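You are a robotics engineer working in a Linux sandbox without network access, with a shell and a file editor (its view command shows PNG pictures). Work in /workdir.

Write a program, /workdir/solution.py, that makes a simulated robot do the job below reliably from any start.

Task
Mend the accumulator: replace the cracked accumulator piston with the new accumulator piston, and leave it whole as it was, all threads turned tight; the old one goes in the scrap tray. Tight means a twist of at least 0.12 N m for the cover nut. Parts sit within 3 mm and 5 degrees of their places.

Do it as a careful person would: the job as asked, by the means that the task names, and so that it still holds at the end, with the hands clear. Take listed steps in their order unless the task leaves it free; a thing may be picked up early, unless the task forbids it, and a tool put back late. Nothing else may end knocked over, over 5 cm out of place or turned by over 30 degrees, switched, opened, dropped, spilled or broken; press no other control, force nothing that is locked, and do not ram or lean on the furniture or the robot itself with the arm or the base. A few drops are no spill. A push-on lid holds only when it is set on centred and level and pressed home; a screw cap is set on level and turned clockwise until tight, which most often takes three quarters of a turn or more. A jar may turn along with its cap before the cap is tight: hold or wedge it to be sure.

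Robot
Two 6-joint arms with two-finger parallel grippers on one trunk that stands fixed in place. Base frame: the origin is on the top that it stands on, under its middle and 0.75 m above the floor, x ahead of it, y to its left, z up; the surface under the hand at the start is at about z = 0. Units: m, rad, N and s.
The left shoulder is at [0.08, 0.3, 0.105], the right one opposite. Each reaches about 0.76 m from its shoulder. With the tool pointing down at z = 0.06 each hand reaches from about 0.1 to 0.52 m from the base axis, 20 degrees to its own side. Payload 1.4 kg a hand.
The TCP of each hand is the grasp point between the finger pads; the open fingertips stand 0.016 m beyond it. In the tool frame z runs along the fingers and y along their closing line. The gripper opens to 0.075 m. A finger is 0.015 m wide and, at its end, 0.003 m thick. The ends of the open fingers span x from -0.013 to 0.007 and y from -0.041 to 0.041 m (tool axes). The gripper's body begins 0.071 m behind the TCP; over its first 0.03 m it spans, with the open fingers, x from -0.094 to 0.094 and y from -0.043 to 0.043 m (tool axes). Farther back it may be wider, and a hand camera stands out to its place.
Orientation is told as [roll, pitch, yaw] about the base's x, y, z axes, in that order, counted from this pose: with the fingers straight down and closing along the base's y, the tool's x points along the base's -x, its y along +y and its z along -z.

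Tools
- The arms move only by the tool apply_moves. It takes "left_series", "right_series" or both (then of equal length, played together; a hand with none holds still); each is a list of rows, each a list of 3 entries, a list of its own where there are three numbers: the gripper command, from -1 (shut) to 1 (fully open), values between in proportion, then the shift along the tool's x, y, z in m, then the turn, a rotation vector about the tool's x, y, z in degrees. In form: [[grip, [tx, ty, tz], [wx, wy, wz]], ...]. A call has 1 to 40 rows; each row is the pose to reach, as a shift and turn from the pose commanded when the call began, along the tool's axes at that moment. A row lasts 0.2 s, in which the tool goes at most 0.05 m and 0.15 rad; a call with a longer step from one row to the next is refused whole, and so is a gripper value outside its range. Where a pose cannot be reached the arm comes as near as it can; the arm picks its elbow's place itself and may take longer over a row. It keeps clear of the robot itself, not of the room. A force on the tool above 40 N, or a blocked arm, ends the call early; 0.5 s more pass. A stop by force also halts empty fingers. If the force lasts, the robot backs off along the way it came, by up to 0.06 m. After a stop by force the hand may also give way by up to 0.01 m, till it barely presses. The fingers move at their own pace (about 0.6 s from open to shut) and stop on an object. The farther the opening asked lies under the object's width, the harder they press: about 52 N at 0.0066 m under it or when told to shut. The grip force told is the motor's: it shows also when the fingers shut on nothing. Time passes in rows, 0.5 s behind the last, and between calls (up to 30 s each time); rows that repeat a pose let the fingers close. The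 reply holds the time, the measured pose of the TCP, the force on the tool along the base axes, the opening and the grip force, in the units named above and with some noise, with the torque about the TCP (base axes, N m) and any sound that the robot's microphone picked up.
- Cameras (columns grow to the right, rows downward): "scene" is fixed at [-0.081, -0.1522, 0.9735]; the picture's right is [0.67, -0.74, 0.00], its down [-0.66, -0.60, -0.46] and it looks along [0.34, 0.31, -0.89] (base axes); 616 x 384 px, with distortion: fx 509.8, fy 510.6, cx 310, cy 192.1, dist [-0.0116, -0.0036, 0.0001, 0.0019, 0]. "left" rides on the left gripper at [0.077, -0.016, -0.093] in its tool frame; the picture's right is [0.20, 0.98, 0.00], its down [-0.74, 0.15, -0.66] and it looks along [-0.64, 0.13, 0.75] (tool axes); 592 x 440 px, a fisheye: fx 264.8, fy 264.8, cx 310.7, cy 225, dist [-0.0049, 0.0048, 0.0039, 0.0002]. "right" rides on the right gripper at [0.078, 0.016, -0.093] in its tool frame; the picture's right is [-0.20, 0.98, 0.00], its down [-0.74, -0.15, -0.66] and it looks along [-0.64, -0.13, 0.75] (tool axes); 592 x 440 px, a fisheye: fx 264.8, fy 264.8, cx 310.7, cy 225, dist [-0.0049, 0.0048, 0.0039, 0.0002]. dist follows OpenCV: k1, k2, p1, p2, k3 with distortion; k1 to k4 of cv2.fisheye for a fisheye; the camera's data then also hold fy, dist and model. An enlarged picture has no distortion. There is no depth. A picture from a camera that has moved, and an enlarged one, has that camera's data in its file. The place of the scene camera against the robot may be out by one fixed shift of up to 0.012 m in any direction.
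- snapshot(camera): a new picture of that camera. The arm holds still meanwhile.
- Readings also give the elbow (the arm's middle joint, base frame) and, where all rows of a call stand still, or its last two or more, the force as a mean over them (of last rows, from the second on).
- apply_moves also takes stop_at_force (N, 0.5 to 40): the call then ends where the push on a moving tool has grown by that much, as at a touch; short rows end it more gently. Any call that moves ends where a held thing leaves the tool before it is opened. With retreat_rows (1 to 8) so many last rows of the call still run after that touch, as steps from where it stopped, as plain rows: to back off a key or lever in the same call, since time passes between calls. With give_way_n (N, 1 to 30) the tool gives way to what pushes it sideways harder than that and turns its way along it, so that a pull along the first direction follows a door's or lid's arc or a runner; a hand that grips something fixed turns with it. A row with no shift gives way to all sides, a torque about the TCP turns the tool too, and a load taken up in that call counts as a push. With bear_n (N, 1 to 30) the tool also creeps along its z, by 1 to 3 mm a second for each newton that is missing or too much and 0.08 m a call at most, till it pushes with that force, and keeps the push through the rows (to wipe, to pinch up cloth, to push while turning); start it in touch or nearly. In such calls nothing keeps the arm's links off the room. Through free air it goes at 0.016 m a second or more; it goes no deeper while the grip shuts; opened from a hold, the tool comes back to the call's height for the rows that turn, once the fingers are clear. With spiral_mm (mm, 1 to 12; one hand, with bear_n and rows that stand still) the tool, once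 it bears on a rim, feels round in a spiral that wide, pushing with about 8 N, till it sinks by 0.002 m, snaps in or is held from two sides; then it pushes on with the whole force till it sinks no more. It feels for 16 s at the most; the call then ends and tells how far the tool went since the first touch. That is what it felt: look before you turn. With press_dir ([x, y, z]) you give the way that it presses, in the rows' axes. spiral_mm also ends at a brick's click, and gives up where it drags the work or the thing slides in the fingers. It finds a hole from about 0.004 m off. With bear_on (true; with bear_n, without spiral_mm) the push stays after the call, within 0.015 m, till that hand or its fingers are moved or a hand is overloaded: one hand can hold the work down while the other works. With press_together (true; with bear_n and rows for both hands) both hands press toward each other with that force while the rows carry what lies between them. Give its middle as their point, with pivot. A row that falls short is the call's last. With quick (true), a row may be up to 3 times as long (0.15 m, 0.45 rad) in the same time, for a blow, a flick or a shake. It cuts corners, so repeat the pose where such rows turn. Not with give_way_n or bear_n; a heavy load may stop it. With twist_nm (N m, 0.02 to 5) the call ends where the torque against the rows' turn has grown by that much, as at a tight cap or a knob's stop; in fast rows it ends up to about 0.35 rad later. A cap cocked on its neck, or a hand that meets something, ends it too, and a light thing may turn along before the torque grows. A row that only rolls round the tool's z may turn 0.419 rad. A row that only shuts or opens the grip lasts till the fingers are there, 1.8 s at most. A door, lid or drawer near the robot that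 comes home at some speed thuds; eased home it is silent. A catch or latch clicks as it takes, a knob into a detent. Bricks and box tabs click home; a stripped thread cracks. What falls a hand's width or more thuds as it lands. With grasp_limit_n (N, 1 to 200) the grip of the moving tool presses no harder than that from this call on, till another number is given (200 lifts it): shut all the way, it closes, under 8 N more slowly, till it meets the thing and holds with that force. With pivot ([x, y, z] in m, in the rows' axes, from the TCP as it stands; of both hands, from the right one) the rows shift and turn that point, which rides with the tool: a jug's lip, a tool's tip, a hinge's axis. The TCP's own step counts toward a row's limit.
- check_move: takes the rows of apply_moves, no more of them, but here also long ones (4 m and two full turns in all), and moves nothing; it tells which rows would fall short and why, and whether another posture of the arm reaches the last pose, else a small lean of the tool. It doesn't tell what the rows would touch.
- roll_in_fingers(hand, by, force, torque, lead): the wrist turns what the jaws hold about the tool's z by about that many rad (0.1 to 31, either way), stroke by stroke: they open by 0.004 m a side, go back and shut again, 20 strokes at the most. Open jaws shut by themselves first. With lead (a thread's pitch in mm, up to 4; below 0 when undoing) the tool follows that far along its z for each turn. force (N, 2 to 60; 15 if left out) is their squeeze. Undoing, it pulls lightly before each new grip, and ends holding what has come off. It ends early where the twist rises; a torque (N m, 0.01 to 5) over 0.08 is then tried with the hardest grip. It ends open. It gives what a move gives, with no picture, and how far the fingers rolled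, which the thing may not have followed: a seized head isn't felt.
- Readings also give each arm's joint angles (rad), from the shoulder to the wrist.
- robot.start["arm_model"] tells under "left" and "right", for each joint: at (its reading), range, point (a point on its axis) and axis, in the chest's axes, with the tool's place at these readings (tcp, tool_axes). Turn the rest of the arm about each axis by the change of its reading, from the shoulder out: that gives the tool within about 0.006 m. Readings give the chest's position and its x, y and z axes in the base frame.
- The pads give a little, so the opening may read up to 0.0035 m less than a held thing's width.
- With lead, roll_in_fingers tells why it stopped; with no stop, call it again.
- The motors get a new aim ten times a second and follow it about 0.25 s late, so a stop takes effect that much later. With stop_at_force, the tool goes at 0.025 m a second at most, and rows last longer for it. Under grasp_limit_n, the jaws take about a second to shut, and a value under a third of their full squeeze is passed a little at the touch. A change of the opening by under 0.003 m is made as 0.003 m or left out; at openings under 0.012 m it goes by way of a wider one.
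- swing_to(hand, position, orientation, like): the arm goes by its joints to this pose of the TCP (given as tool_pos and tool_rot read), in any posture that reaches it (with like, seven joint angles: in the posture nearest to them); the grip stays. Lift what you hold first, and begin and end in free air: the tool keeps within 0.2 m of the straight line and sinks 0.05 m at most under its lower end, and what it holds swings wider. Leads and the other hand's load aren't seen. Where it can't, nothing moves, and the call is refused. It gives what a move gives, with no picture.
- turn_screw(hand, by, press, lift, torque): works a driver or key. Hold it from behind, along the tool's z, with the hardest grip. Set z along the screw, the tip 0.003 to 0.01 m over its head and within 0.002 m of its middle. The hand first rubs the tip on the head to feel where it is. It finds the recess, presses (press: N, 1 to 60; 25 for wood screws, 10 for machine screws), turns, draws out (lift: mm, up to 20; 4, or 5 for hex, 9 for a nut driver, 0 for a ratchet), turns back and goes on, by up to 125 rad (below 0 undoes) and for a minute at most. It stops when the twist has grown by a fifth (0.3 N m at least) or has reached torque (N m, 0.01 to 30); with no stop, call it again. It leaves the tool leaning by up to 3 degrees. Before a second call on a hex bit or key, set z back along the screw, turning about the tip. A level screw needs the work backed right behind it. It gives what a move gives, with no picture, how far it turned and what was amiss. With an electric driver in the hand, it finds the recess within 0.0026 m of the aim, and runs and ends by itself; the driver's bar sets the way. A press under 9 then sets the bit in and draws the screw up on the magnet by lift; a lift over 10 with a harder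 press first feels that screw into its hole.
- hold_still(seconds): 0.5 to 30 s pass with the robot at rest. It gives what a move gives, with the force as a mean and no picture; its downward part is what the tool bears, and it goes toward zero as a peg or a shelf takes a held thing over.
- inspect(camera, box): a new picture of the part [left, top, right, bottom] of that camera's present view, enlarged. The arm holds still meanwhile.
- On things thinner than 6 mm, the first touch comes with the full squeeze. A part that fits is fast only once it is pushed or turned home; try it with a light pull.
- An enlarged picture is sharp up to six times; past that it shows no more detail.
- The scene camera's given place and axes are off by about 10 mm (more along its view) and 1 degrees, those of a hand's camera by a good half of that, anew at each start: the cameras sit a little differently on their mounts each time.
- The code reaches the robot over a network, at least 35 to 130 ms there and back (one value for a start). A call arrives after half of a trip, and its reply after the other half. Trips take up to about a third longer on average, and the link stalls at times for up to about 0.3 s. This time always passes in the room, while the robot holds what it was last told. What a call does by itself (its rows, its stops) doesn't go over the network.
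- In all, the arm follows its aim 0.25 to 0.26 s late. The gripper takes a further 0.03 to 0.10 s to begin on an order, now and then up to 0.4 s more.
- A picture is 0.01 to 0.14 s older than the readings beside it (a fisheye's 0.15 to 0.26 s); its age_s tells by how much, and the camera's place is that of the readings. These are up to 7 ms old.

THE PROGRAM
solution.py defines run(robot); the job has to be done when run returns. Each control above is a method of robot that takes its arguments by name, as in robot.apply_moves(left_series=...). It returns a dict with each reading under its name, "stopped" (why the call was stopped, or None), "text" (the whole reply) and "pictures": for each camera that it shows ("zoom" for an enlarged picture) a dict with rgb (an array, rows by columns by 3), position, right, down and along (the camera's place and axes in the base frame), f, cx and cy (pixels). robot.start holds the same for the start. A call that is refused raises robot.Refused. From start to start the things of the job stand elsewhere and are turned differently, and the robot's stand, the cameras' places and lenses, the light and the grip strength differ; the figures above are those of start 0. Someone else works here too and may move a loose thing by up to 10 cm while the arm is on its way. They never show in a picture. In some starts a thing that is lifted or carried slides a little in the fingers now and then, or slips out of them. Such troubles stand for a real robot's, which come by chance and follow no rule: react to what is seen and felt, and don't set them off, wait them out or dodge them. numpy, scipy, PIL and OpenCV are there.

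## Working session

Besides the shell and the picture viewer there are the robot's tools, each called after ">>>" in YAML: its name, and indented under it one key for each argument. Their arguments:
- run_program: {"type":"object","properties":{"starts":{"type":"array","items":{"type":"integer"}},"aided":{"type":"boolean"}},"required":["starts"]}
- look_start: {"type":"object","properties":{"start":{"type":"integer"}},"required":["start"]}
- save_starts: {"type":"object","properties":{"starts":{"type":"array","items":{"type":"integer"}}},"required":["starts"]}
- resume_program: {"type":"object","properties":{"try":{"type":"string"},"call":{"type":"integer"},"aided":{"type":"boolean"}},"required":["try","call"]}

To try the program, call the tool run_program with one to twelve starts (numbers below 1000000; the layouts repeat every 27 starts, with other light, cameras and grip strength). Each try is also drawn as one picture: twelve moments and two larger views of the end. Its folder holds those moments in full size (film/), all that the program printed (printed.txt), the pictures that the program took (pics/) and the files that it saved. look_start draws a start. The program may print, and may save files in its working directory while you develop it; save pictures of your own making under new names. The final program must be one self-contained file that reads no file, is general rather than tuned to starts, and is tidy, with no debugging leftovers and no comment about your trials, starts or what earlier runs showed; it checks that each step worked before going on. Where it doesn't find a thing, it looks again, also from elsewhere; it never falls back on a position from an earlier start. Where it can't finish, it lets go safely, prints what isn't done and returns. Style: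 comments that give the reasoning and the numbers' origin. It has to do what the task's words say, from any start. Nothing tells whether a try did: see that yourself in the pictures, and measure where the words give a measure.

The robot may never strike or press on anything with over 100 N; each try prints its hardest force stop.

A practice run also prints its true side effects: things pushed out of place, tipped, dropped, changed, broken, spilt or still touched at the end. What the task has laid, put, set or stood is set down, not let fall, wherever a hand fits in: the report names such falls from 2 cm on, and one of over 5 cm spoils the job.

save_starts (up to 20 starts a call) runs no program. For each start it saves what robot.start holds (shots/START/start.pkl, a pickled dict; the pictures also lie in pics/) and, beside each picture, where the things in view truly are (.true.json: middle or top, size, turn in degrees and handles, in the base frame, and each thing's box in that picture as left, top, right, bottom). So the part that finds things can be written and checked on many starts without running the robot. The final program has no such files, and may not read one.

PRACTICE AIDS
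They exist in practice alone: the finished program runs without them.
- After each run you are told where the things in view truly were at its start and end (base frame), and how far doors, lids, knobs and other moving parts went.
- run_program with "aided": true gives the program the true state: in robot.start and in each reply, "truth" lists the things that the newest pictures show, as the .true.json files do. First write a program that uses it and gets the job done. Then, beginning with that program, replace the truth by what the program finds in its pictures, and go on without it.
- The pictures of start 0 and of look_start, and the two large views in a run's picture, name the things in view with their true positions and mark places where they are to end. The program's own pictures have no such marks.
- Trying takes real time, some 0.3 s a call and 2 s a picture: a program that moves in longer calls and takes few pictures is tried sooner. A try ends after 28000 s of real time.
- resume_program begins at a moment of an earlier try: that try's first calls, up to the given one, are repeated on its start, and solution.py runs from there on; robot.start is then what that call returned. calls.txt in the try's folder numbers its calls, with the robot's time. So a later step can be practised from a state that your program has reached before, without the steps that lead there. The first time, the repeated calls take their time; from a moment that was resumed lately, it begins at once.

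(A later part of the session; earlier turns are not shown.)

```bash
cd /workdir && cat src/a_geom.py src/b_shapes.py
```

```text
from contextlib import suppress
from itertools import product

import cv2
import numpy as np
from scipy.optimize import least_squares
from scipy.spatial import ConvexHull
from scipy.spatial.transform import Rotation as Rot

# ---------------------------------------------------------------- poses (4 x 4, m and rad)

DOWN = np.diag([-1.0, 1.0, -1.0])       # the tool's axes with the fingers straight down
THIRD = 2 * np.pi / 3


def frame(R=np.eye(3), p=(0, 0, 0)):
    T = np.eye(4)
    T[:3, :3], T[:3, 3] = R, p
    return T


def turn(x, y, z):
    return Rot.from_rotvec([x, y, z]).as_matrix()


def flat(x, y, z=0.0, yaw=0.0):
    return frame(turn(0, 0, yaw), (x, y, z))


def inv(T):
    return frame(T[:3, :3].T, -T[:3, :3].T @ T[:3, 3])


def put(T, points):
    return np.asarray(points) @ T[:3, :3].T + T[:3, 3]


def step(x):
    """The pose of a shift and a rotation vector; gap() is its inverse."""
    return frame(turn(*x[3:]), x[:3])


def gap(T):
    return np.r_[T[:3, 3], Rot.from_matrix(T[:3, :3]).as_rotvec()]


def unit(v):
    return v / np.maximum(np.linalg.norm(v, axis=-1, keepdims=True), 1e-12)


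def wrap(angle, period=2 * np.pi):
    return (angle + period / 2) % period - period / 2


def raised(T, dz):
    return flat(0, 0, dz) @ T


def yaw_of(T):
    return np.arctan2(T[1, 0] - T[0, 1], T[0, 0] + T[1, 1])


def heading(T):
    """Where a hand faces: its camera looks that way and the fingers widen toward it."""
    return yaw_of(T @ frame(DOWN))


def azimuth(v):
    return np.arctan2(v[1], v[0])


def stance(p, yaw, lean=0.0):
    """A hand at p, facing yaw, with the fingers leaning forward from straight down."""
    return frame(turn(0, 0, yaw) @ turn(0, -lean, 0) @ DOWN, p)


def apart(A, B):
    return np.linalg.norm(A[:2, 3] - B[:2, 3])


def circle(r, n=24, at=(0, 0), phase=0.0):
    a = phase + np.arange(n) * 2 * np.pi / n
    return np.c_[np.cos(a), np.sin(a)] * r + at


def box(x0, x1, y0, y1):
    return np.array([(x0, y0), (x1, y0), (x1, y1), (x0, y1)])


def lattice(span, pitch):
    """Shifts that fill +-span along each axis."""
    axes = [np.arange(-int(s / pitch), int(s / pitch) + 1) * pitch for s in span]
    return np.stack(np.meshgrid(*axes, indexing="ij"), -1).reshape(-1, 3)

# ---------------------------------------------------------------- outline models


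class Shape:
    """The edges that a thing shows in a picture, and the convex solids that hide edges."""

    def __init__(self, slack=0.0001):
        self.points, self.tangents = np.zeros((0, 3)), np.zeros((0, 3))
        self.solids, self.rods, self.slack = [], [], slack      # slack: how far its size may be off

    def _mark(self, points, tangents):
        self.points, self.tangents = np.r_[self.points, points], np.r_[self.tangents, tangents]
        return self

    def line(self, a, b, n):
        a, b = np.array(a, float), np.array(b, float)
        return self._mark(a + (b - a) * ((np.arange(n) + 0.5) / n)[:, None], np.tile(unit(b - a), (n, 1)))

    def loop(self, corners, z, pitch):
        for a, b in zip(corners, np.roll(corners, 1, 0)):
            self.line(np.r_[a, z], np.r_[b, z], max(2, int(np.linalg.norm(b - a) / pitch)))
        return self

    def arc(self, r, z, n, at=(0, 0), span=(0, 2 * np.pi)):
        a = span[0] + (np.arange(n) + 0.5) / n * (span[1] - span[0])
        return self._mark(np.c_[r * np.cos(a) + at[0], r * np.sin(a) + at[1], np.full(n, z)],
                          np.c_[-np.sin(a), np.cos(a), np.zeros(n)])

    def prism(self, corners, z0, z1):
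        side = unit(np.roll(corners, -1, 0) - corners)
        normal = np.c_[side[:, 1], -side[:, 0], np.zeros(len(side))]
        walls = np.c_[normal, (normal[:, :2] * corners).sum(1)]
        self.solids.append(np.r_[walls, [[0, 0, 1, z1], [0, 0, -1, -z0]]])
        return self

    def hull(self, points):
        self.solids.append(np.unique(ConvexHull(points).equations.round(7), axis=0) * [1, 1, 1, -1])
        return self

    def rod(self, r, z0, z1, n, at=(0, 0)):
        """An upright cylinder, whose two side edges depend on where it is seen from."""
        self.rods.append((np.array(at), r, z0, z1, n))
        return self.prism(circle(r, 20, at), z0, z1)

    def add(self, other, T=np.eye(4), edges=True):
        if edges:
            self._mark(put(T, other.points), other.tangents @ T[:3, :3].T)
            self.rods += [(put(T, np.r_[c, 0])[:2], r, z0 + T[2, 3], z1 + T[2, 3], n)
                          for c, r, z0, z1, n in other.rods]
        for planes in other.solids:
            normal = planes[:, :3] @ T[:3, :3].T
            self.solids.append(np.c_[normal, planes[:, 3] + normal @ T[:3, 3]])
        return self

    @property
    def middle(self):
        return np.array([0, 0, (self.points[:, 2].min() + self.points[:, 2].max()) / 2])

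    @property
    def radius(self):
        return np.linalg.norm(self.points[:, :2], axis=1).max()

    def tipped(self, tilt, spin=0.0):
        """Its pose when it is tipped toward x and lies on z = 0, with its middle over the origin."""
        R = turn(0, tilt, 0) @ turn(0, 0, spin)
        return frame(R, np.r_[-(R @ self.middle)[:2], -(self.points @ R[2]).min()])

    def distance(self, points):
        """About how far each point lies outside the solids."""
        return np.min([(points @ planes[:, :3].T - planes[:, 3]).max(1) for planes in self.solids], axis=0)

    def edges(self, eye):
        """The edge points and their tangents that are in sight from eye."""
        sides = Shape()._mark(self.points, self.tangents)
        for c, r, z0, z1, n in self.rods:
            d = eye[:2] - c
            half = np.arccos(min(1, r / max(np.linalg.norm(d), 1e-6)))
            for a in np.arctan2(d[1], d[0]) + np.array([half, -half]):
                xy = c + r * np.array([np.cos(a), np.sin(a)])
                sides.line(np.r_[xy, z0], np.r_[xy, z1], n)
        seen = ~self.hides(eye, sides.points)
        return sides.points[seen], sides.tangents[seen]

    def hides(self, eye, points, grow=-0.0002):
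        """Which rays from eye to the points pass through a solid, grown by so much."""
        hidden = np.zeros(len(points), bool)
        for planes in self.solids:
            rate = (points - eye) @ planes[:, :3].T
            t = (planes[:, 3] + grow - planes[:, :3] @ eye) / np.where(np.abs(rate) < 1e-12, 1e-12, rate)
            enter, leave = np.where(rate < 0, t, 0).max(1), np.where(rate >= 0, t, 1).min(1)
            hidden |= np.maximum(enter, 0) < np.minimum(leave, 1)
        return hidden


# The parts' sizes were measured from hand-camera pictures. The accumulator's frame has its origin
# on the table under the bore, and x toward the stud opposite the label. Each loose part has its
# origin in the middle of its foot.
STUD_R, STUD_TOP = 0.053, 0.072         # the studs' circle and their tops
SEAT, DECK = 0.052, 0.059               # the cover lies on SEAT, the nuts on DECK
FREE = 0.067                            # a nut's foot leaves the thread here, and still sits on the stud's plain tip
PISTON_Z, SPRING_Z = 0.028, 0.046       # the feet of the fitted piston and of the spring on it
TRAY_FLOOR = 0.004


def lobed(shape, z0, z1):
    """Adds the three-eared plate that body and cover have in common."""
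    a = np.linspace(-1.41, 1.41, 9)
    tip, root = np.c_[STUD_R + 0.012 * np.cos(a), 0.012 * np.sin(a)], np.array([0.0326, 0.0153])
    ear = Shape().prism(np.r_[[root * [1, -1]], tip, [root]], z0, z1)
    for z in (z0, z1):
        ear.line(np.r_[root * [1, -1], z], np.r_[tip[0], z], 10).line(np.r_[root, z], np.r_[tip[-1], z], 10)
        ear.arc(0.012, z, 14, (STUD_R, 0), (a[0], a[-1]))
        if z == z1 or z == 0:
            ear.arc(0.036, z, 16, span=(0.44, THIRD - 0.44))
    for k in range(3):
        shape.add(ear, flat(0, 0, 0, k * THIRD))
    return shape.prism(circle(0.036), z0, z1)


def make_plate():
    plate = box(-0.045, 0.045, -0.05, 0.05)
    shape = Shape().prism(plate, 0, 0.0049).loop(plate, 0.0049, 0.004)
    shape.loop(box(-0.0438, -0.0351, -0.028, 0.028), 0.0061, 0.0025)        # the label
    for bolt in box(-0.036, 0.036, -0.041, 0.041):
        shape.arc(0.0065, 0.0068, 12, bolt).prism(circle(0.0048, 8, bolt), 0, 0.0105)
    return shape


def make_body():
    shape = make_plate().prism(circle(0.036), 0, SEAT)
    for c in circle(STUD_R, 3):
        shape.arc(0.003, STUD_TOP, 12, c).rod(0.004, SEAT, STUD_TOP - 0.001, 6, c)
    return lobed(shape, 0.042, SEAT)


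def make_boss():
    shape = Shape().rod(0.019, 0.007, 0.028, 6).prism(circle(0.017), 0.02, 0.030)
    return shape.arc(0.017, 0.030, 40).arc(0.019, 0.028, 30).arc(0.019, 0.0071, 30)


def make_cover(holes):
    shape = lobed(make_boss(), 0, 0.007)
    for c in circle(STUD_R, 3) if holes else ():
        shape.arc(0.0046, 0.007, 16, c)
    return shape


def make_nut():
    corners = circle(0.0088, 6)
    shape = Shape().prism(corners, 0, 0.0109).loop(corners, 0.0109, 0.0015)
    for c in corners:
        shape.line(np.r_[c, 0.002], np.r_[c, 0.0109], 4)
    shape.prism(circle(0.009), 0.0005, 0.0013).arc(0.0095, 0.0003, 30)     # the flange
    return shape.arc(0.0042, 0.0109, 20).arc(0.0044, 0, 20)


def make_stem():
    shape = Shape().rod(0.008, 0.025, 0.042, 10).prism(circle(0.006), 0.04, 0.044)
    return shape.arc(0.008, 0.042, 20).arc(0.006, 0.044, 20)


def make_piston():
    shape = make_stem().rod(0.0275, 0, 0.018, 4).prism(circle(0.008), 0.018, 0.03)
    return shape.arc(0.0275, 0.018, 70).arc(0.0275, 0.001, 30)


def make_spring():
    shape = Shape(0.0003).rod(0.0115, 0.001, 0.028, 14)         # coils make a rough outline
    return shape.arc(0.0117, 0.028, 36).arc(0.0087, 0.028, 28).arc(0.0116, 0.002, 30).arc(0.0087, 0.001, 28)


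def make_tray():
    shape = Shape().prism(box(-0.064, 0.064, -0.049, 0.049), 0, TRAY_FLOOR)
    for k in range(4):
        a, b = (0.065, 0.05) if k % 2 else (0.05, 0.065)
        wall = Shape().prism(box(0.006 - a, a - 0.006, b - 0.004, b - 0.001), 0, 0.027)
        wall.line((0.01 - a, b, 0.027), (a - 0.01, b, 0.027), 24)
        wall.arc(0.01, 0.027, 4, (a - 0.01, b - 0.01), (0, np.pi / 2))
        shape.add(wall, flat(0, 0, 0, (k + 1) * np.pi / 2))
    return shape


def make_fingers(width):
    """Both fingers at that opening, in the tool's frame."""
    shape = Shape()
    for side in (1, -1):
        def corner(x, y, z):
            return np.array([x, side * (width / 2 + y), z])

        def part(p, q, u0, u1, n):
            shape.line(p + (q - p) * u0, p + (q - p) * u1, n)

        near, far = corner(0.0066, -0.0002, 0.016), corner(-0.0065, -0.0002, 0.016)
        slope, root = corner(-0.0377, 0.0012, -0.020), corner(0.0075, 0.002, -0.06)
        tip, knee = corner(0.0066, 0.0027, 0.016), corner(0.0061, 0.0077, -0.0101)
        shoulder = corner(0.0063, 0.020, -0.040)
        part(near, far, 0.15, 0.8, 8)
        part(far, slope, 0.08, 1, 22)
        part(tip, knee, 0.1, 0.95, 14)
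        part(knee, shoulder, 0.05, 1, 22)
        part(near, tip, 0.3, 0.7, 2)
        shape.hull([near, far, 2 * slope - far, root, tip, knee, corner(-0.0065, 0.002, 0.016),
                    corner(-0.06, 0.005, -0.056), corner(0.006, 0.0077, -0.06)])
        shape.hull([knee, knee + 1.7 * (shoulder - knee), root, corner(0.006, 0.002, -0.01),
                    corner(-0.04, 0.003, -0.06), corner(-0.04, 0.025, -0.06)])
    return shape


def hand_points(width):
    """Points on the fingers' outer edges and on the underside of the gripper's body (its given span)."""
    u = np.linspace(0, 1, 9)[:, None]
    edges = [(1 - u) * (x0, width / 2 + 0.003, 0.016) + u * (x1, width / 2 + 0.025, -0.056)
             for x0, x1 in ((0.007, 0.007), (-0.007, -0.069))]
    body = lattice((0.094, 0.047, 0), 0.0155) + (0, 0, -0.071)
    return np.concatenate(edges + [edge * (1, -1, 1) for edge in edges] + [body])


COVER, NUT, PISTON, SPRING, TRAY = make_cover(True), make_nut(), make_piston(), make_spring(), make_tray()
STEM, BOSS = make_stem(), make_boss()                                       # what tells a fitted piston or cover
OPEN_BODY = make_body().arc(0.0294, SEAT, 60)                               # with the bore's chamfer
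CLOSED_BODY = make_body().add(make_cover(False), flat(0, 0, SEAT))
PLATE = make_plate().add(CLOSED_BODY, edges=False)                          # all that tells the three ears apart
# A leaflet is a board 0.42 m wide that leans back by 30 degrees from its foot, where its origin is.
# This solid is about 1 cm larger, for the scene camera's error.
LEAFLET = Shape().hull([(x, y, z) for x, z in ((-0.01, 0), (0.15, 0.277), (0.2, 0)) for y in (-0.22, 0.22)])
```

```bash
cd /workdir && cat src/c_vision.py src/d_arm.py
```

```text
# ---------------------------------------------------------------- finding outlines in pictures

HIDDEN = 0.25           # the rating of what is out of sight, which speaks neither for nor against


class View:
    """An enlarged picture with its gradients. pose is the camera's; blockers (shape, pose) hide what is behind."""

    def __init__(self, picture, pose):
        self.rgb, self.f = picture["rgb"], picture["f"]
        self.centre, self.size = np.array([picture["cx"], picture["cy"]]), np.array(self.rgb.shape[1::-1])
        self.pose, self.blockers, self.maps = pose, [], {}
        self.smooth = cv2.GaussianBlur(self.rgb.astype(np.float32), (0, 0), 0.8)
        light = self.smooth.mean(2)
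        self.level = np.percentile(light, 40)       # the table is the commonest thing, and a dark one
        table = np.median(self.smooth[np.abs(light - self.level) <= 0.2 * self.level], axis=0) + 4
        self.cast = table / table.mean()
        # Contrast is taken against the local brightness, so that edges in shadow count alike.
        level = 32 * (cv2.blur(light, (31, 31))[..., None] + 25)
        self.gx, self.gy = cv2.Scharr(self.smooth, -1, 1, 0) / level, cv2.Scharr(self.smooth, -1, 0, 1) / level

    def pixel(self, points):
        p = (points - self.pose[:3, 3]) @ self.pose[:3, :3]
        return self.f * p[..., :2] / np.maximum(p[..., 2:], 1e-3) + self.centre

    def shows(self, points, grow=0.0006):
        uv = self.pixel(points)
        seen = (uv > 3).all(-1) & (uv < self.size - 4).all(-1)
        for shape, T in self.blockers:
            seen &= ~shape.hides(put(inv(T), self.pose[:3, 3]), put(inv(T), points), grow)
        return seen

    def outline(self, shape, T):
        """The edge points (the shape's own frame) that face the camera, their pixels and normals."""
        points, tangents = shape.edges(put(np.linalg.inv(T), self.pose[:3, 3]))
        uv = self.pixel(put(T, points))
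        return points, uv, unit(self.pixel(put(T, points + 1e-4 * tangents)) - uv)[:, ::-1] * [1, -1]

    def share(self, shape, T):
        """How much of that outline nothing hides."""
        return self.shows(put(T, self.outline(shape, T)[0])).mean()

    def colours(self):
        """Brightness, redness and yellowness against the table's grey, which takes out light and cast."""
        r, g, b = np.moveaxis((self.smooth + 4) / (self.level + 4) / self.cast, 2, 0)
        return (r + g + b) / 3, (r - g) / (r + g + b), (g - b) / (r + g + b)

    def edge_maps(self, slack):
        """For eight directions, how surely such an edge passes within slack pixels."""
        if slack in self.maps:
            return list(self.maps[slack])
        maps = self.maps.setdefault(slack, [])
        disc = cv2.getStructuringElement(cv2.MORPH_ELLIPSE, (2 * round(slack) + 1,) * 2)
        for angle in np.arange(8) * np.pi / 8:
            c, s = float(np.cos(angle)), float(np.sin(angle))
            across, along = self.gx * c + self.gy * s, self.gy * c - self.gx * s
            edge = np.maximum(np.sqrt((across ** 2).mean(2)) - 2 * np.sqrt((along ** 2).mean(2)), 0) ** 2
            maps.append(cv2.GaussianBlur(cv2.dilate(edge / (edge + 0.025 ** 2), disc), (0, 0), 0.7 * slack))
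        return list(maps)


def camera_pose(picture):
    U, _, V = np.linalg.svd(np.array([picture["right"], picture["down"], picture["along"]]).T)
    return frame(U @ V, picture["position"])


def sample(image, uv):
    return cv2.remap(image, uv.astype(np.float32), None, cv2.INTER_LINEAR, borderMode=cv2.BORDER_REPLICATE)


def above(value, limit, softness):
    return np.clip(0.5 + (value - limit) / (2 * softness), 0, 1)


# How well a pixel's brightness, redness and yellowness suit each material (0 to 1).
def grey(light, red, yellow):
    return above(0.06, np.hypot(red, yellow), 0.025)


def bare(light, red, yellow):
    return grey(light, red, yellow) * above(2.0, light, 0.25)


def white(light, red, yellow):
    return grey(light, red, yellow) * above(light, 1.35, 0.2)


def brass(light, red, yellow):
    return above(yellow, 0.07, 0.03) * above(yellow, 0.8 * red, 0.03)


def brown(light, red, yellow):
    return above(red + yellow, 0.07, 0.03) * above(0.3, red, 0.05)


def scarlet(light, red, yellow):
    return above(red, 0.15, 0.06) * above(0.07, yellow, 0.04)


def rate(view, shape, poses, shifts, pitch, tint=None, alone=True):
    """How much the picture looks like the shape (0 to 1), for each of the poses and each shift.

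    The outline has to lie on edges. With a tint, the inside must also have that colour, and round a
    thing that stands alone there must be bare table, which rules out the leaflet's prints of it.
    """
    middle = poses[0][:3, 3] + shifts.mean(0)
    distance = np.linalg.norm(middle - view.pose[:3, 3])
    maps = view.edge_maps(max(1.0, round(pitch * view.f / distance) / 2))
    if tint:
        colours = view.colours()
        maps += [tint(*colours), bare(*colours)]
    u, v = np.meshgrid(*(np.arange(4, n, 8) for n in view.size))
    rays = np.c_[(np.c_[u.ravel(), v.ravel()] - view.centre) / view.f, np.ones(u.size)] @ view.pose[:3, :3].T
    reach = (put(poses[0], shape.middle)[2] - view.pose[2, 3]) / np.minimum(rays[:, 2:], -0.05)
    seen = view.shows(view.pose[:3, 3] + rays * np.abs(reach), 0.001).reshape(u.shape)
    seen = cv2.resize(seen.astype(np.uint8), tuple(view.size), interpolation=cv2.INTER_NEAREST)
    maps = np.pad(np.where(seen, np.array(maps), HIDDEN), ((0, 0), (1, 1), (1, 1)), constant_values=HIDDEN)

    scores = np.zeros((len(poses), len(shifts)))
    # Which edges show is worked out once for all the shifts within about 13 degrees of view.
    cells = np.unique(np.round((shifts - shifts.mean(0)) / (0.23 * distance)), axis=0, return_inverse=True)[1].ravel()
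    for cell in range(cells.max() + 1):
        some = shifts[cells == cell]

        def mean(layer, points):
            uv = np.clip(view.pixel(points + some[:, None]) + 1.5, 0, view.size + 1).astype(int)
            return maps[layer, uv[..., 1], uv[..., 0]].mean(1) if len(points) else 0.0

        for k, T in enumerate(poses):
            there = frame(p=some.mean(0)) @ T
            points, _, normal = view.outline(shape, there)
            few = slice(None, None, 1 + len(points) // 150)
            sector = np.round(np.arctan2(normal[:, 1], normal[:, 0]) / np.pi * 8).astype(int) % 8
            score = mean(sector[few], put(T, points[few]))
            if tint:
                spokes, eye = points[few][::2] - shape.middle, put(inv(there), view.pose[:3, 3])
                rim = shape.middle + 1.1 * spokes + 0.003 * unit(spokes)
                rim = rim[~shape.hides(eye, eye + 2 * (rim - eye), 0.0015)]
                score = score * np.minimum(mean(8, put(T, shape.middle + 0.75 * spokes)) / 0.6, 1)
                score = score * (np.minimum(mean(9, put(T, rim)) / 0.6, 1) if alone else 1)
            scores[k, cells == cell] = score
    return scores


def peaks(view, uv, normal, reach, keep=5):
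    """Along each normal, the offsets (px) and strengths of the strongest edges within reach."""
    offsets, along = np.arange(-reach, reach + 1.0), normal[:, ::-1] * [1, -1]
    slope = 0
    for k in (-1.5, 0, 1.5):
        at = uv[:, None] + offsets[None, :, None] * normal[:, None] + k * along[:, None]
        slope = slope + (sample(view.gx, at) * normal[:, None, :1] + sample(view.gy, at) * normal[:, None, 1:]) / 3
    edge = np.sqrt((slope ** 2).mean(2))
    left, mid, right = edge[:, :-2], edge[:, 1:-1], edge[:, 2:]
    top = np.where((mid > left) & (mid >= right), mid, 0)
    best = np.argsort(-top, 1)[:, :keep]
    vertex = (0.5 * (left - right) / np.minimum(left - 2 * mid + right, -1e-9)).clip(-0.5, 0.5)
    return offsets[1:-1][best] + np.take_along_axis(vertex, best, 1), np.take_along_axis(top, best, 1)


def pull(offsets, strengths, now, width):
    """Where the nearby edges draw each point to, and how surely (0 to 1)."""
    weight = strengths / (strengths + 0.03) * np.exp(-0.5 * ((offsets - now[:, None]) / width) ** 2)
    total = weight.sum(1)
    return (weight * offsets).sum(1) / (total + 1e-9), total / (total + 0.1)


def fit(terms, T, sigma, first=None, widths=(5, 3.5, 2.5, 1.5, 1, 0.7)):
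    """Moves a pose T till the outlines of terms (view, shape) lie on edges.

    sigma says how far it may go (shifts and turns in the shape's own axes), first is a better guess
    to begin from, and the catch narrows through widths (px). Gives the pose and the share of the
    outline that lies on a clear edge.
    """
    # The size is a seventh unknown: it is all that one picture tells of distance, and must not count for too much.
    sigma = np.r_[sigma, terms[0][1].slack / terms[0][1].radius]
    x = np.zeros(7) if first is None else np.r_[gap(inv(T) @ first), 0]

    def pose(x):
        return T @ step(x[:6]) @ np.diag([1 + x[6]] * 3 + [1])

    for width in widths:
        marks = []
        for view, shape in terms:
            outline = view.outline(shape, pose(x))
            seen = view.shows(put(pose(x), outline[0]))
            if seen.sum() < 12:
                return T, 0.0
            marks.append((view, *(part[seen] for part in outline)))
        found = [peaks(view, uv, normal, int(3 * width + 3)) for view, _, uv, normal in marks]
        offsets, strengths = (np.concatenate(part) for part in zip(*found))

        def moved(x):
            at = pose(x)
            return np.concatenate([((view.pixel(put(at, points)) - uv) * normal).sum(1)
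                                   for view, points, uv, normal in marks])

        J = np.array([(moved(x + 1e-6 * e) - moved(x)) / 1e-6 for e in np.eye(7)]).T
        for _ in range(8):
            now = moved(x)
            aim, weight = pull(offsets, strengths, now, width)
            weight = weight / (2 * width + 1) ** 2
            x = x + np.linalg.solve(J.T @ (J * weight[:, None]) + np.diag(sigma ** -2),
                                    J.T @ (weight * (aim - now)) - x / sigma ** 2)
    near = np.abs(offsets - moved(x)[:, None]) < 1.5
    return T @ step(x[:6]), ((strengths * near).max(1) > 0.025).mean()


def search(view, shape, poses, shifts, pitch, sigma, tint=None, alone=True, tries=3):
    """The best of all poses and shifts, fitted: its pose and its rating."""
    scores = rate(view, shape, poses, shifts, pitch, tint, alone)
    found = []
    for _ in range(tries):
        k, n = np.unravel_index(scores.argmax(), scores.shape)
        T, _ = fit([(view, shape)], frame(p=shifts[n]) @ poses[k], sigma)
        found.append((T, rate(view, shape, [T], np.zeros((1, 3)), 0.001, tint, alone)[0, 0]))
        alike = [np.linalg.norm(gap(inv(poses[k]) @ P)[3:]) < 0.25 for P in poses]
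        scores[np.ix_(alike, np.linalg.norm(shifts - shifts[n], axis=1) < 2.5 * pitch)] = 0
    return max(found, key=lambda result: result[1])

# ---------------------------------------------------------------- one arm

JOINTS = [0, 1, 3, 4, 5, 6]             # the readings' third joint is a fixed one
# Friction holds each joint till its aim lies this far off (rad; measured by reversing each joint).
STICK = np.array([0.006, 0.020, 0.012, 0.012, 0.0125, 0.012])
# A run-up: more than each joint's backlash of 0.005 rad, and some 6 mm downward for the hand.
RUN_UP = np.array([0.010, 0.010, 0.012, -0.022, 0.010, 0.010])
FULL = 0.075                            # the gripper's opening


class Stuck(Exception):
    """The job cannot go on; the text says why."""


class Beyond(Stuck):
    """This arm cannot do a thing, but the other one might."""


def read_tool(reply, side):
    return frame(Rot.from_euler("xyz", reply[side + "_tool_rot"]).as_matrix() @ DOWN, reply[side + "_tool_pos"])


class Chain:
    """An arm's kinematics, from the robot's own model of it."""

    def __init__(self, start, side):
        model = start["arm_model"][side]
        chest = frame(np.array(start["chest axes"]).T, start["chest position"])
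        self.rest, self.range = np.array(model["at"])[JOINTS], np.array(model["range"])[JOINTS].T
        self.points = put(chest, np.array(model["point"])[JOINTS])
        self.axes = unit(np.array(model["axis"])[JOINTS]) @ chest[:3, :3].T
        U, _, V = np.linalg.svd(np.array(model["tool_axes"]).T)
        self.home, self.base = chest @ frame(U @ V, model["tcp"]), self.points[0, :2]

    def links(self, q):
        """The tool's pose, with the point and the axis of each joint."""
        T, points, axes = np.eye(4), [], []
        turns = Rot.from_rotvec(self.axes * (q - self.rest)[:, None]).as_matrix()
        for p, a, R in zip(self.points, self.axes, turns):
            points.append(put(T, p))
            axes.append(T[:3, :3] @ a)
            T = T @ frame(R, p - R @ p)
        return T @ self.home, np.array(points), np.array(axes)

    def tool(self, q):
        return self.links(q)[0]

    def joints(self, T, q):
        """The joint angles near q that give the pose T, limits aside; None if there are none."""
        for _ in range(25):
            now, points, axes = self.links(q)
            miss = np.r_[T[:3, 3] - now[:3, 3], Rot.from_matrix(T[:3, :3] @ now[:3, :3].T).as_rotvec()]
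            if np.abs(miss).max() < 1e-5:
                return q
            J = np.c_[np.cross(axes, now[:3, 3] - points), axes].T
            change = np.linalg.solve(J.T @ J + 1e-7 * np.eye(6), J.T @ miss)
            q = q + change * min(1, 0.4 / np.abs(change).max())
        return None

    def bearing(self, p):
        return azimuth(p[:2] - self.base)

    def span(self, p):
        return np.linalg.norm(p[:2] - self.base)

    def polar(self, T):
        """Bearing, distance, height, lean (two parts) and roll: paths run straight in these."""
        b = self.bearing(T[:3, 3])
        R = turn(0, 0, -b) @ T[:3, :3] @ DOWN
        lean = unit(np.array([-R[1, 2], R[0, 2]])) * np.arccos(min(1, R[2, 2]))
        return np.r_[b, self.span(T[:3, 3]), T[2, 3], lean, yaw_of(frame(turn(*-lean, 0) @ R))]

    def cartesian(self, u):
        return frame(turn(0, 0, u[0]) @ turn(u[3], u[4], 0) @ turn(0, 0, u[5]) @ DOWN,
                     np.r_[self.base + u[1] * np.array([np.cos(u[0]), np.sin(u[0])]), u[2]])


class Hand:
    """Moves one arm to true poses.

    The joints truly stand at their readings plus an offset, which is learnt from pictures of the
    bolted-down accumulator. Each aim is put ahead of the wanted angle by the joint's friction and
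    by its sag under load, which is learnt from where it comes to rest.
    """

    def __init__(self, robot, side):
        self.robot, self.side, self.chain = robot, side, Chain(robot.start, side)
        self.offset, self.sag, self.way = np.zeros((3, 6))
        self._read(robot.start)
        self.aim, self.opening = self.chain.tool(self.q), self.width
        self.adrift, self.ready = True, False       # see settle(); ready once camera and offsets are measured
        self.lens, self.casts = robot.start["pictures"][side], []
        self.mount = inv(read_tool(robot.start, side)) @ camera_pose(self.lens)

    def _read(self, reply):
        self.reply = reply
        self.q = self.chain.joints(read_tool(reply, self.side), np.array(reply[self.side + "_joint angles"])[JOINTS])
        self.width = reply[self.side + "_grip_width"]

    @property
    def pose(self):
        return self.chain.tool(self.q + self.offset)

    def _joints(self, u):
        """The readings for a polar pose, or None where the wrist's pitch or the elbow forbids it."""
        guess = self.chain.rest.copy()
        guess[[0, 5]] = self.chain.axes[0, 2] * u[[0, 5]] * [1, -1]        # the two arms are mirrored
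        q = self.chain.joints(self.chain.cartesian(u), guess)
        if q is not None:
            q = q - self.offset
            # Room is left for the friction's lead, and the elbow stays clear of being stretched.
            if q[3] < self.chain.range[1, 3] - 0.03 and q[2] > 0.3:
                return q
        return None

    def _solve(self, u):
        """Far out and high up the fingers cannot point down: leans them outward as little as will do."""
        q, low, high = self._joints(u), 0.0, 0.9
        for _ in range(0 if q is not None else 8):
            lean = (low + high) / 2
            found = self._joints(u - [0, 0, 0, 0, lean, 0])
            q, low, high = (q, lean, high) if found is None else (found, low, lean)
        if q is None:
            raise Beyond("a place is out of the arm's reach")
        return q

    def _rows(self, poses):
        grip = float(np.clip(2 * self.opening / FULL - 1, -1, 1))
        rows, last = [], np.zeros(3)
        for T in poses:
            d = gap(inv(self.aim) @ T)
            other = d[3:] - 2 * np.pi * unit(d[3:])         # the same turn, past half a circle
            last = other if np.linalg.norm(other - last) < np.linalg.norm(d[3:] - last) else d[3:]
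            rows.append([grip, d[:3].tolist(), np.degrees(last).tolist()])
        return {self.side + "_series": rows}

    def _send(self, aims, **options):
        """Plays poses as rows, split to a row's limits (0.05 m, 0.15 rad; thrice that if quick)."""
        limit = np.array([0.045, 0.135]) * (3 if options.get("quick") else 1)
        poses = []
        for A, B in zip([self.aim] + aims, aims):
            d = gap(inv(A) @ B)
            n = max(1, int(np.ceil((np.linalg.norm(d.reshape(2, 3), axis=1) / limit).max())))
            poses += [A @ step(d * (k + 1) / n) for k in range(n)]
        for k in range(0, len(poses), 40):
            self._read(self.robot.apply_moves(**self._rows(poses[k:k + 40]), **options))
            self.aim = poses[k:k + 40][-1]
            if self.reply["stopped"] or "out of reach" in self.reply["text"]:
                self.aim, self.adrift = self.chain.tool(self.q), True
                return False
        return True

    def settle(self):
        """Rows count from the commanded pose, which a stop leaves known only roughly: sets it anew."""
        if self.adrift:
            aim, like = self._aim(self.q), np.insert(self.q, 2, 0).tolist()
            self._read(self.robot.swing_to(hand=self.side, position=aim[:3, 3].tolist(), like=like,
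                                           orientation=Rot.from_matrix(aim[:3, :3] @ DOWN).as_euler("xyz").tolist()))
            self.aim, self.adrift = aim, False

    def _way(self, goals, pace, swing):
        """The polar poses along a way through goals, at most pace (m) and swing (rad) apart."""
        way = [self.chain.polar(self.pose)]
        for goal in goals:
            a, b = way[-1], self.chain.polar(goal)
            d = b - a
            length = np.linalg.norm(d[:3] * [max(a[1], b[1]), 1, 1])
            n = int(np.ceil(max(length / pace, (abs(d[0] + d[5]) + 2 * np.linalg.norm(d[3:5])) / swing, 1e-6)))
            way += [a + d * (k + 1) / n for k in range(n)] + [b]    # the repeat keeps the corner
        return way

    def _path(self, goals, pace, swing):
        return np.array([self.q] + [self._solve(u) for u in self._way(goals, pace, swing)[1:]])

    def holds(self, T, lean=0.0):
        """Whether the arm takes that pose with no more than so much lean added."""
        return any(self._joints(self.chain.polar(T) - [0, 0, 0, 0, a, 0]) is not None for a in {0.0, lean})

    def poses(self, *goals):
        """The poses that the hand passes on its way through the goals."""
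        return [self.chain.cartesian(u) for u in self._way(goals, 0.025, 0.2)]

    def can(self, *goals):
        """Whether the way through the goals is in reach and clear of the robot itself."""
        try:
            q = self._path(goals, 0.05, 0.3)[1:]
        except Beyond:
            return False
        if ((q < self.chain.range[0]) | (q > self.chain.range[1])).any():
            return False
        # The aims stray from these poses by some mm. So the way is tried 8 mm nearer to the arm's
        # foot, and its end also about 1 cm farther out and to both sides.
        poses = [self.chain.cartesian(self.chain.polar(self.chain.tool(a)) - [0, 0.008, 0, 0, 0, 0])
                 for a in q[::-1 - len(q) // 37][::-1]]
        strays = [(0.025, 0, 0, 0, 0, 0), (-0.025, 0, 0, 0, 0, 0), (0, 0.027, -0.04, 0, 0, 0)]
        rows = self._rows(poses + [self.chain.tool(q[-1] + stray) for stray in strays])
        return "every row is in reach" in self.robot.check_move(**rows)["text"]

    def move(self, *goals, pace=0.03, swing=0.25, exact=False, **options):
        """Goes through the goals; False if it was stopped.

        An exact move ends with a short run-up from above, in which each joint always turns the same
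        way. Friction and backlash then repeat, so that its miss can be learnt for the next one.
        """
        q = self._path(goals, pace, swing)
        if exact:
            q = np.r_[q[:-2], q[-1] - np.outer([1, 1, 1, 0.6, 0.3, 0], RUN_UP)]
        aims = []
        for before, angles in zip(q, q[1:]):
            self.way = np.clip(self.way + (angles - before) / 0.0015, -1, 1)    # reverses within 3 mrad
            aims.append(self._aim(angles + self.way * STICK))
        if swing > 0.135:
            options["quick"] = True
        done = self._send(aims, **options)
        if done and exact:
            self.sag = np.clip(self.sag + 0.9 * (q[-1] - self.q), -0.04, 0.04)
        return done

    def _aim(self, q):
        return self.chain.tool(np.clip(q + self.sag, *(self.chain.range + [[0.004], [-0.004]])))

    def grip(self, opening):
        if opening != self.opening:
            self.opening = opening
            self._send([self.aim])

    def twist(self, angle):
        """Rolls the aim on, clockwise as seen from above, and holds it there for a steady reading."""
        self._send([self.aim @ flat(0, 0, 0, angle)] * 3)

    def correct(self, change):
        """Takes in that the hand truly lies at change @ pose."""
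        self.offset = self.chain.joints(change @ self.pose, self.q + self.offset) - self.q

    def look(self, at, radius):
        """An enlarged picture of the space within radius of a point, by the fisheye's law."""
        d = put(inv(self.pose @ self.mount), at)
        uv = self.lens["f"] * np.arctan2(np.linalg.norm(d[:2]), d[2]) * unit(d[:2]) + [self.lens["cx"], self.lens["cy"]]
        half, size = self.lens["f"] * np.arcsin(min(radius / np.linalg.norm(d), 0.6)), self.lens["rgb"].shape[1::-1]
        uv = np.clip(uv, half / 2, size - half / 2)
        part = np.clip([uv - half, uv + half], 0, size).astype(int).ravel().tolist()
        view = View(self.robot.inspect(camera=self.side, box=part)["pictures"]["zoom"], self.pose @ self.mount)
        self.casts.append(view.cast)
        view.cast = np.median(self.casts, axis=0)       # a close-up may show no table at all
        return view

    def calibrate(self):
        """The camera's given place is up to 20 mm off; the fingers that it sees tell where it is."""
        terms = []
        for opening in (FULL, 0.040, 0.014):
            self.grip(opening)
            view = self.look(put(self.pose, (-0.004, 0, -0.006)), 0.05)
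            view.pose = self.mount
            terms.append((view, make_fingers(self.width)))
        shifts = lattice([0.028] * 3, 0.0014)
        scores = sum(rate(view, shape, [np.eye(4)], shifts, 0.0014)[0] for view, shape in terms)
        tool, match = fit(terms, np.eye(4), [0.008] * 3 + [0.006] * 3, frame(p=shifts[scores.argmax()]))
        say("calibrate %.2f" % match, mm(tool))  #D
        if match > 0.8:
            self.mount = inv(tool) @ self.mount
        return match > 0.8
```

```bash
cd /workdir && cat src/e_bench.py
```

```text
# ---------------------------------------------------------------- the things, and where they are

TRAVEL = 0.098          # what moves about stays this high: 16 mm over the accumulator's top
TIP, PAD = 0.016, 0.012     # the fingertips, and the middle of a grip, lie this far beyond the TCP
SIDE = 0.45             # the wall is 0.56 m or more to the side, and the gripper reaches 0.1 m from its TCP
CELL = 0.005
# How far a fit may move a thing from its guess: shifts (m), tilts and turn (rad).
STANDING = (0.005, 0.005, 0.003, 0.015, 0.015, 0.15)
LYING = (0.003, 0.003, 0.003, 0.1, 0.1, 0.1)
ASKEW = (0.01, 0.01, 0.01, 0.06, 0.06, 0.06)
SIGHTED = (0.005, 0.005, 0.005, 0.02, 0.02, 0.02)
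GRIPPED = (0.0012, 0.0012, 0.003, 0.03, 0.03, 0.08)
SEATED = (0.0006, 0.0006, 0.002, 0.01, 0.01, 0.15)
# Things rate 0.55 to 0.95. Look-alikes rate under 0.3 on the table, and up to 0.65 among the
# accumulator's many edges; an overturned nut rates up to 0.72 as an upright one.
SEEN, PERCHED, SURE = 0.45, 0.7, 0.8


def lies_on_side(T):
    return abs(T[2, 2]) < 0.7


class Thing:
    """A loose thing. It looks the same after a turn by period (0 if it is round).

    It is taken with the TCP grip above its foot, from that opening, and then reads width. seat is
    its place in the accumulator's frame, and falls are the ways it can lie other than upright.
    """

    def __init__(self, name, shape, tint, period, grip=0.0, opening=0.0, width=(0, 0), seat=None, falls=()):
        self.name, self.shape, self.tint, self.period = name, shape, tint, period
        self.grip, self.opening, self.width, self.seat, self.falls = grip, opening, width, seat, falls
        self.pitch = max(0.0015, 0.08 * shape.radius)       # of a search for it
        self.pose, self.fitted = None, seat is not None     # pose: where it was last seen
        self.level = 0.0                                    # the height of what it lies on

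    @property
    def centre(self):
        return put(self.pose, self.shape.middle)

    @property
    def upright(self):
        return self.pose[2, 2] > 0.7

    def turns(self, T):
        """T and its turns on the spot, so close that the outline moves by little more than a search's pitch."""
        period, spot = 2 * np.pi if lies_on_side(T) else self.period, frame(p=put(T, self.shape.middle))
        n = int(np.ceil(period * self.shape.radius / (1.5 * self.pitch)))
        return [spot @ flat(0, 0, 0, wrap(k * period / n, period)) @ inv(spot) @ T for k in range(n)] or [T]

    def square(self, yaw):
        """The heading nearest to yaw at which the pads lie flat against it."""
        if lies_on_side(self.pose):
            return yaw + wrap(azimuth(self.pose[:3, 2]) - yaw, np.pi)
        if self.shape is NUT:
            return yaw + wrap(azimuth(self.pose[:3, 0]) - yaw, self.period)
        return yaw

    def grasp(self, yaw, lean):
        """The hand's pose on it. On a fallen part, leaning fingertips end just above the table."""
        if self.upright:
            p = self.pose[:3, 3] + (0, 0, self.grip - PAD)
        else:
            p = np.r_[self.centre[:2], put(self.pose, self.shape.points)[:, 2].min() + 0.0075]
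        return stance(p, yaw, lean) @ flat(0, 0, -PAD)


class Bench:
    """What is known of the work place, and the looks that keep it true.

    The accumulator is bolted down, so its pose (base) fixes the frame of all other poses.
    """

    def __init__(self, robot):
        self.robot, self.hands = robot, [Hand(robot, "left"), Hand(robot, "right")]
        self.main = self.hand = self.hands[0]       # the arm for the accumulator, and the one now at work
        self.base, self.leaflets = None, []
        # The grips leave the fingertips 3 to 4 mm above whatever lies round each fitted part. The
        # widths are the parts' own, less up to 3.5 mm for the pads; a nut may be held by its flange.
        self.nuts = [Thing("cover nut", NUT, brass, np.pi / 3, 0.0205, 0.028, (0.0128, 0.0195), flat(*c, DECK),
                           [NUT.tipped(np.pi), NUT.tipped(1.75, np.pi / 6)]) for c in circle(STUD_R, 3)]
        self.cover = Thing("cover", COVER, grey, THIRD, 0.027, 0.056, (0.034, 0.040), flat(0, 0, SEAT))
        self.spring = Thing("spring", SPRING, brass, 0, 0.028, 0.044, (0.020, 0.026), flat(0, 0, SPRING_Z),
                            [SPRING.tipped(np.pi / 2)])
        self.old, self.new = (Thing(name, PISTON, tint, 0, 0.043, 0.040, (0.0128, 0.0175), flat(0, 0, PISTON_Z))
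                              for name, tint in (("cracked piston", brown), ("new piston", white)))
        self.new.fitted = False
        self.tray = Thing("scrap tray", TRAY, scarlet, np.pi)
        self.things = self.nuts + [self.cover, self.spring, self.old, self.new, self.tray]
        # The thing in the fingers, and its pose in the tool's frame: when it was gripped, and now.
        self.load, self.gripped, self.held = None, None, None
        # The table in cells of 5 mm, those seen to be bare or behind paper, and where parts are to be laid.
        self.cells = (lattice((0.3, 0.6, 0), CELL) + (0.3, 0, 0)).reshape(121, 241, 3)
        self.bare, self.paper = np.zeros((2, 121, 241), np.uint8)
        self.places = {}

    @property
    def body(self):
        return CLOSED_BODY if self.cover.fitted else OPEN_BODY

    def solids(self, *but):
        """Shape and pose of all that stands about, save the things named."""
        solids = [(t.shape, t.pose) for t in self.things if t not in (self.load, *but)]
        solids += [(OPEN_BODY, self.base)] * (OPEN_BODY not in but) + [(LEAFLET, T) for T in self.leaflets]
        return [(shape, T) for shape, T in solids if T is not None]

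    def clearance(self, T, opening, *but):
        """How near the hand at T comes to what stands about."""
        points = put(T, hand_points(opening))
        return min(shape.distance(put(inv(at), points)).min() for shape, at in self.solids(*but))

    def leeway(self, poses):
        """How near hand and load come to a leaflet, the only thing that they cannot pass over."""
        points = hand_points(FULL)
        if self.load:
            points = np.r_[points, put(self.held, self.load.shape.points)]
        return min((LEAFLET.distance(put(inv(at) @ T, points)).min() for at in self.leaflets for T in poses), default=1)

    def dress(self, view, *but):
        """Tells a hand camera's view where it is and what stands in its way."""
        pose = self.hand.pose
        view.pose, view.blockers = pose @ self.hand.mount, self.solids(*but) + [(make_fingers(self.hand.width), pose)]
        if self.load and self.load not in but:
            view.blockers.append((self.load.shape, pose @ self.held))
        return view

    # ---- the accumulator

    def discover(self, p):
        """The pose at which a hand that is still degrees off sees the accumulator near p, and its rating."""
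        hand, but = self.hand, (OPEN_BODY, self.cover, *self.nuts)
        yaws = np.arange(60) * np.pi / 30 if self.base is None else yaw_of(self.base) + np.array([-0.1, 0, 0.1])
        shifts = np.concatenate([lattice((0.16, 0.16, 0), 0.005) + (0, 0, z) for z in (-0.02, 0, 0.02)])
        seen, rating = search(self.dress(hand.look(p, 0.3), *but), self.body, [flat(*p, yaw) for yaw in yaws],
                              shifts, 0.005, ASKEW, tries=4)
        note("discover", rating, seen)  #D
        view = self.dress(hand.look(put(seen, (0, 0, 0.04)), 0.1), *but)
        thirds = [seen @ flat(0, 0, 0, k * THIRD) for k in range(3)]
        if self.base is None:
            seen = thirds[rate(view, PLATE, thirds, lattice([0.004] * 3, 0.002), 0.003).max(1).argmax()]
        return search(view, self.body, [seen], lattice([0.009] * 3, 0.003), 0.003, ASKEW)

    def anchor(self, sights):
        """Takes the least offsets of the joints (some 0.03 rad) that make the sights agree and stand level.

        Each sight is the joints' readings and the accumulator's pose in the tool's frame. Those of
        the first arm also fix where the accumulator is taken to be.
        """
        hand, first = self.hand, not any(hand.ready for hand in self.hands)
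        seen = hand.pose @ sights[-1][1]
        base = flat(*seen[:2, 3], 0, yaw_of(seen)) if first else self.base

        def moved(x):
            return base @ flat(x[6], x[7], 0, x[8]) if first else base

        def misfit(x):
            misses = [gap(inv(moved(x)) @ hand.chain.tool(q + x[:6]) @ T) for q, T in sights]
            return np.r_[(misses / np.repeat([0.001, 0.005], 3)).ravel(), x[:6] / 0.03, x[6:]]

        x = least_squares(misfit, np.zeros(9), x_scale=0.01).x
        hand.offset, self.base = x[:6], moved(x)
        for thing in self.things:
            if thing.fitted and first:
                thing.pose = self.base @ thing.seat
        say("   offsets", x[:6].round(3), mm(self.base), "misfit", misfit(x)[:-9].round(1))  #D

    def sight(self):
        """Looks at the accumulator, and corrects by it where the hand is and how it holds its load."""
        for _ in range(2):
            view = self.hand.look(put(self.base, (0, 0, 0.05)), 0.075)
            self.dress(view, OPEN_BODY, *[self.cover] * self.cover.fitted)
            for span, pitch, tries, enough in ((0.005, 0.0025, 1, 0.55), (0.027, 0.003, 3, 0.45)):
                shifts = lattice([span] * 3, pitch)
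                seen, rating = search(view, self.body, [self.base], shifts, pitch, SIGHTED, tries=tries)
                note("sight", rating, inv(self.base) @ seen)  #D
                # Hand and load hide up to half of it, so only the rest is judged.
                if HIDDEN + (rating - HIDDEN) / max(view.share(self.body, seen), 0.35) > enough:
                    self.hand.correct(self.base @ inv(seen))
                    if self.load:
                        self.measure(view)
                    return view
        raise Stuck("the accumulator cannot be made out")

    # ---- the parts

    def measure(self, view):
        """Finds the load in the fingers anew: it may have been pushed in a little, or slid out to their tips."""
        pose, load = self.hand.pose, self.load
        within = 2 * load.shape.middle[2] - (load.grip - TIP)
        shifts = np.outer(np.arange(-0.006, within + 0.004, 0.001), (0, 0, -1))
        seen, rating = search(self.dress(view, load), load.shape, [pose @ self.gripped], shifts, 0.0015, GRIPPED, tries=2)
        note("held " + load.name, rating, inv(pose) @ seen @ frame(DOWN))  #D
        if rating > 0.35 and view.share(load.shape, seen) > 0.4:
            self.held = inv(pose) @ seen

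    def at_seat(self, view, thing):
        """Whether the picture shows a part in its seat, or a nut on its stud; notes its pose if so."""
        rise = (FREE - DECK) * (thing in self.nuts)
        guess = self.base @ raised(thing.seat, rise / 2)
        tint, shape = brass if thing.tint is brass else None, {PISTON: STEM, COVER: BOSS}.get(thing.shape, thing.shape)
        seen, rating = search(self.dress(view, thing), shape, thing.turns(guess) if tint else [guess],
                              lattice((0, 0, rise / 2 + 0.001), 0.001), 0.001, SEATED, tint, False, 2)
        note("seat " + thing.name, rating, inv(self.base @ thing.seat) @ seen)  #D
        off = gap(inv(guess) @ seen)
        if rating < SEEN or np.linalg.norm(off[:2]) > 0.003 or abs(off[2]) > rise / 2 + 0.0025:
            return False
        thing.pose = seen
        return True

    def match(self, view, thing, guess, span, level):
        """The pose and rating of a thing that lies as in guess, but turned and moved by up to span."""
        seen, rating = search(view, thing.shape, thing.turns(guess), lattice((span, span, 0), thing.pitch),
                              thing.pitch, LYING if lies_on_side(guess) else STANDING, thing.tint, level == 0)
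        note("spot %s %.0f" % (thing.name, span * 1000), rating, seen)  #D
        return seen, rating

    def spot(self, thing, span):
        """Takes a close look at a thing: whether it is within span of where it last was. Notes its pose."""
        before, view = thing.centre, self.hand.look(thing.centre, thing.shape.radius + 0.035)
        seen, rating = self.match(self.dress(view, thing), thing, thing.pose, span, thing.level)
        if rating > SEEN:
            thing.pose = seen
        return rating > SEEN and np.linalg.norm((thing.centre - before)[:2]) < span

    def seek(self, view, thing, around, span, levels):
        """Whether the picture shows a thing near a point, lying in any way on one of those levels. Notes its pose."""
        best = least = PERCHED if any(levels) else SEEN
        yaw = 0 if thing.pose is None else yaw_of(thing.pose)
        self.dress(view, thing)
        for rest, level in product((np.eye(4), *thing.falls), levels):
            if best < SURE:
                seen, rating = self.match(view, thing, flat(*around[:2], level, yaw) @ rest, span, level)
                if rating > best:
                    best, thing.pose, thing.level = rating, seen, level
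        return best > least

    # ---- the table

    def chart(self, view):
        """Notes the cells that a picture shows as bare table (its own grey, without edges), and as paper."""
        eye, colours = view.pose[:3, 3], view.colours()
        near = np.linalg.norm(self.cells - eye, axis=2) < 2.2 * eye[2]      # flatter rays are too coarse
        near[near] = self.dress(view).shows(self.cells[near], 0.004)
        edges = cv2.blur(np.sqrt((view.gx ** 2 + view.gy ** 2).mean(2)), (7, 7))
        uv = view.pixel(self.cells[near])[None]
        self.bare[near] = (sample(bare(*colours), uv) > 0.5)[0] & (sample(edges, uv) < 0.035)[0]
        self.paper[near] = sample(colours[0], uv)[0] > 1.8

    def find_leaflets(self):
        """A leaflet's foot is a straight line of 0.42 m, with bare table before it and paper behind.

        A wall's foot passes for one too, which does no harm.
        """
        grid, paper = lattice((0.5, 0.8, 0), CELL).reshape(201, -1, 3), self.paper.copy()

        def index(points):
            return (points - self.cells[0, 0])[..., 1::-1] / CELL + 1

        def best(T):
            def at(mask, depth):
                return sample(np.pad(mask, 1).astype(np.float32), index(put(T, grid + (depth, 0, 0))))

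            edge = (at(paper, 0.005) - at(paper, -0.005)) * at(self.bare, -0.025)
            length = cv2.blur(edge - at(self.bare, 0.005) - at(self.bare, 0.04), (85, 1)) * 85 * CELL
            return length.max(), T @ frame(p=grid.reshape(-1, 3)[length.argmax()])

        self.leaflets = []
        for _ in range(4):
            length, T = max((best(flat(0.3, 0, 0, yaw)) for yaw in np.arange(-1.1, 1.1, 0.02)), key=lambda b: b[0])
            say("leaflet %.2f" % length, mm(T))  #D
            if length < 0.12:       # no other pale thing is as long
                return
            self.leaflets.append(T)
            face = index(put(T, np.c_[box(-0.03, 0.3, -0.24, 0.24), np.zeros(4)])) - 1
            cv2.fillConvexPoly(paper, face.astype(np.int32), 0)

    def margins(self, thing, places):
        """For each cell, the room that would be left round a part laid there and round the fingers."""
        cells, grid = self.cells.reshape(-1, 3), cv2.medianBlur(self.bare, 3)       # single cells are only stains
        free = cv2.distanceTransform(np.pad(grid, 1), cv2.DIST_L2, 5)[1:-1, 1:-1].ravel() * CELL
        # The open fingers take 28 mm, and the hand widens upward, so beside tall things it takes more.
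        free = free - max(thing.shape.radius, 0.028)
        for shape, T in self.solids(thing) + [(t.shape, T) for t, T in places.items()]:
            if shape in (TRAY, LEAFLET):
                gaps = shape.distance(put(inv(T), cells))
            else:
                gaps = np.linalg.norm(cells[:, :2] - T[:2, 3], axis=1) - shape.radius
            free = np.minimum(free, gaps - max(thing.shape.radius, 0.043 if shape in (OPEN_BODY, LEAFLET) else 0.028))
        return free

    def plan(self, things, wanted, hands):
        """Gives parts places that these hands reach, with up to the margin wanted; returns the least margin.

        A place lies near the accumulator, and if it can where the fingers still get at the part,
        straight down, after someone has moved it by 10 cm. The largest part chooses first.
        """
        cells = self.cells.reshape(-1, 3)
        x, y, _ = cells.T
        spans = np.array([np.linalg.norm(cells[:, :2] - hand.chain.base, axis=1) for hand in hands])
        usable = ((spans > 0.18) & (spans < 0.43)).all(0) & (x > 0.13) & (np.abs(y) < SIDE)
        awkward = np.maximum(np.abs(spans - 0.29) - 0.05, 0).max(0) + np.maximum(0.2 - x, 0)
        cost = np.linalg.norm(cells - self.base[:3, 3], axis=1) + 8 * awkward
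        for most in np.arange(wanted, 0.001, -0.006):
            places, least = {t: T for t, T in self.places.items() if t not in things}, most
            for thing in sorted(things, key=lambda t: -t.shape.radius):
                margins = np.where(usable, self.margins(thing, places), -1).clip(max=most)
                best = (cost - 40 * margins).argmin()       # 1 mm of margin is worth a detour of 4 cm
                places[thing], least = frame(p=cells[best]), min(least, margins[best])
            if least > 0.4 * most:
                self.places = places
                say("plan %.3f" % least, [(T[:2, 3] * 1000).round().tolist() for T in places.values()])  #D
                return least
        return 0
```

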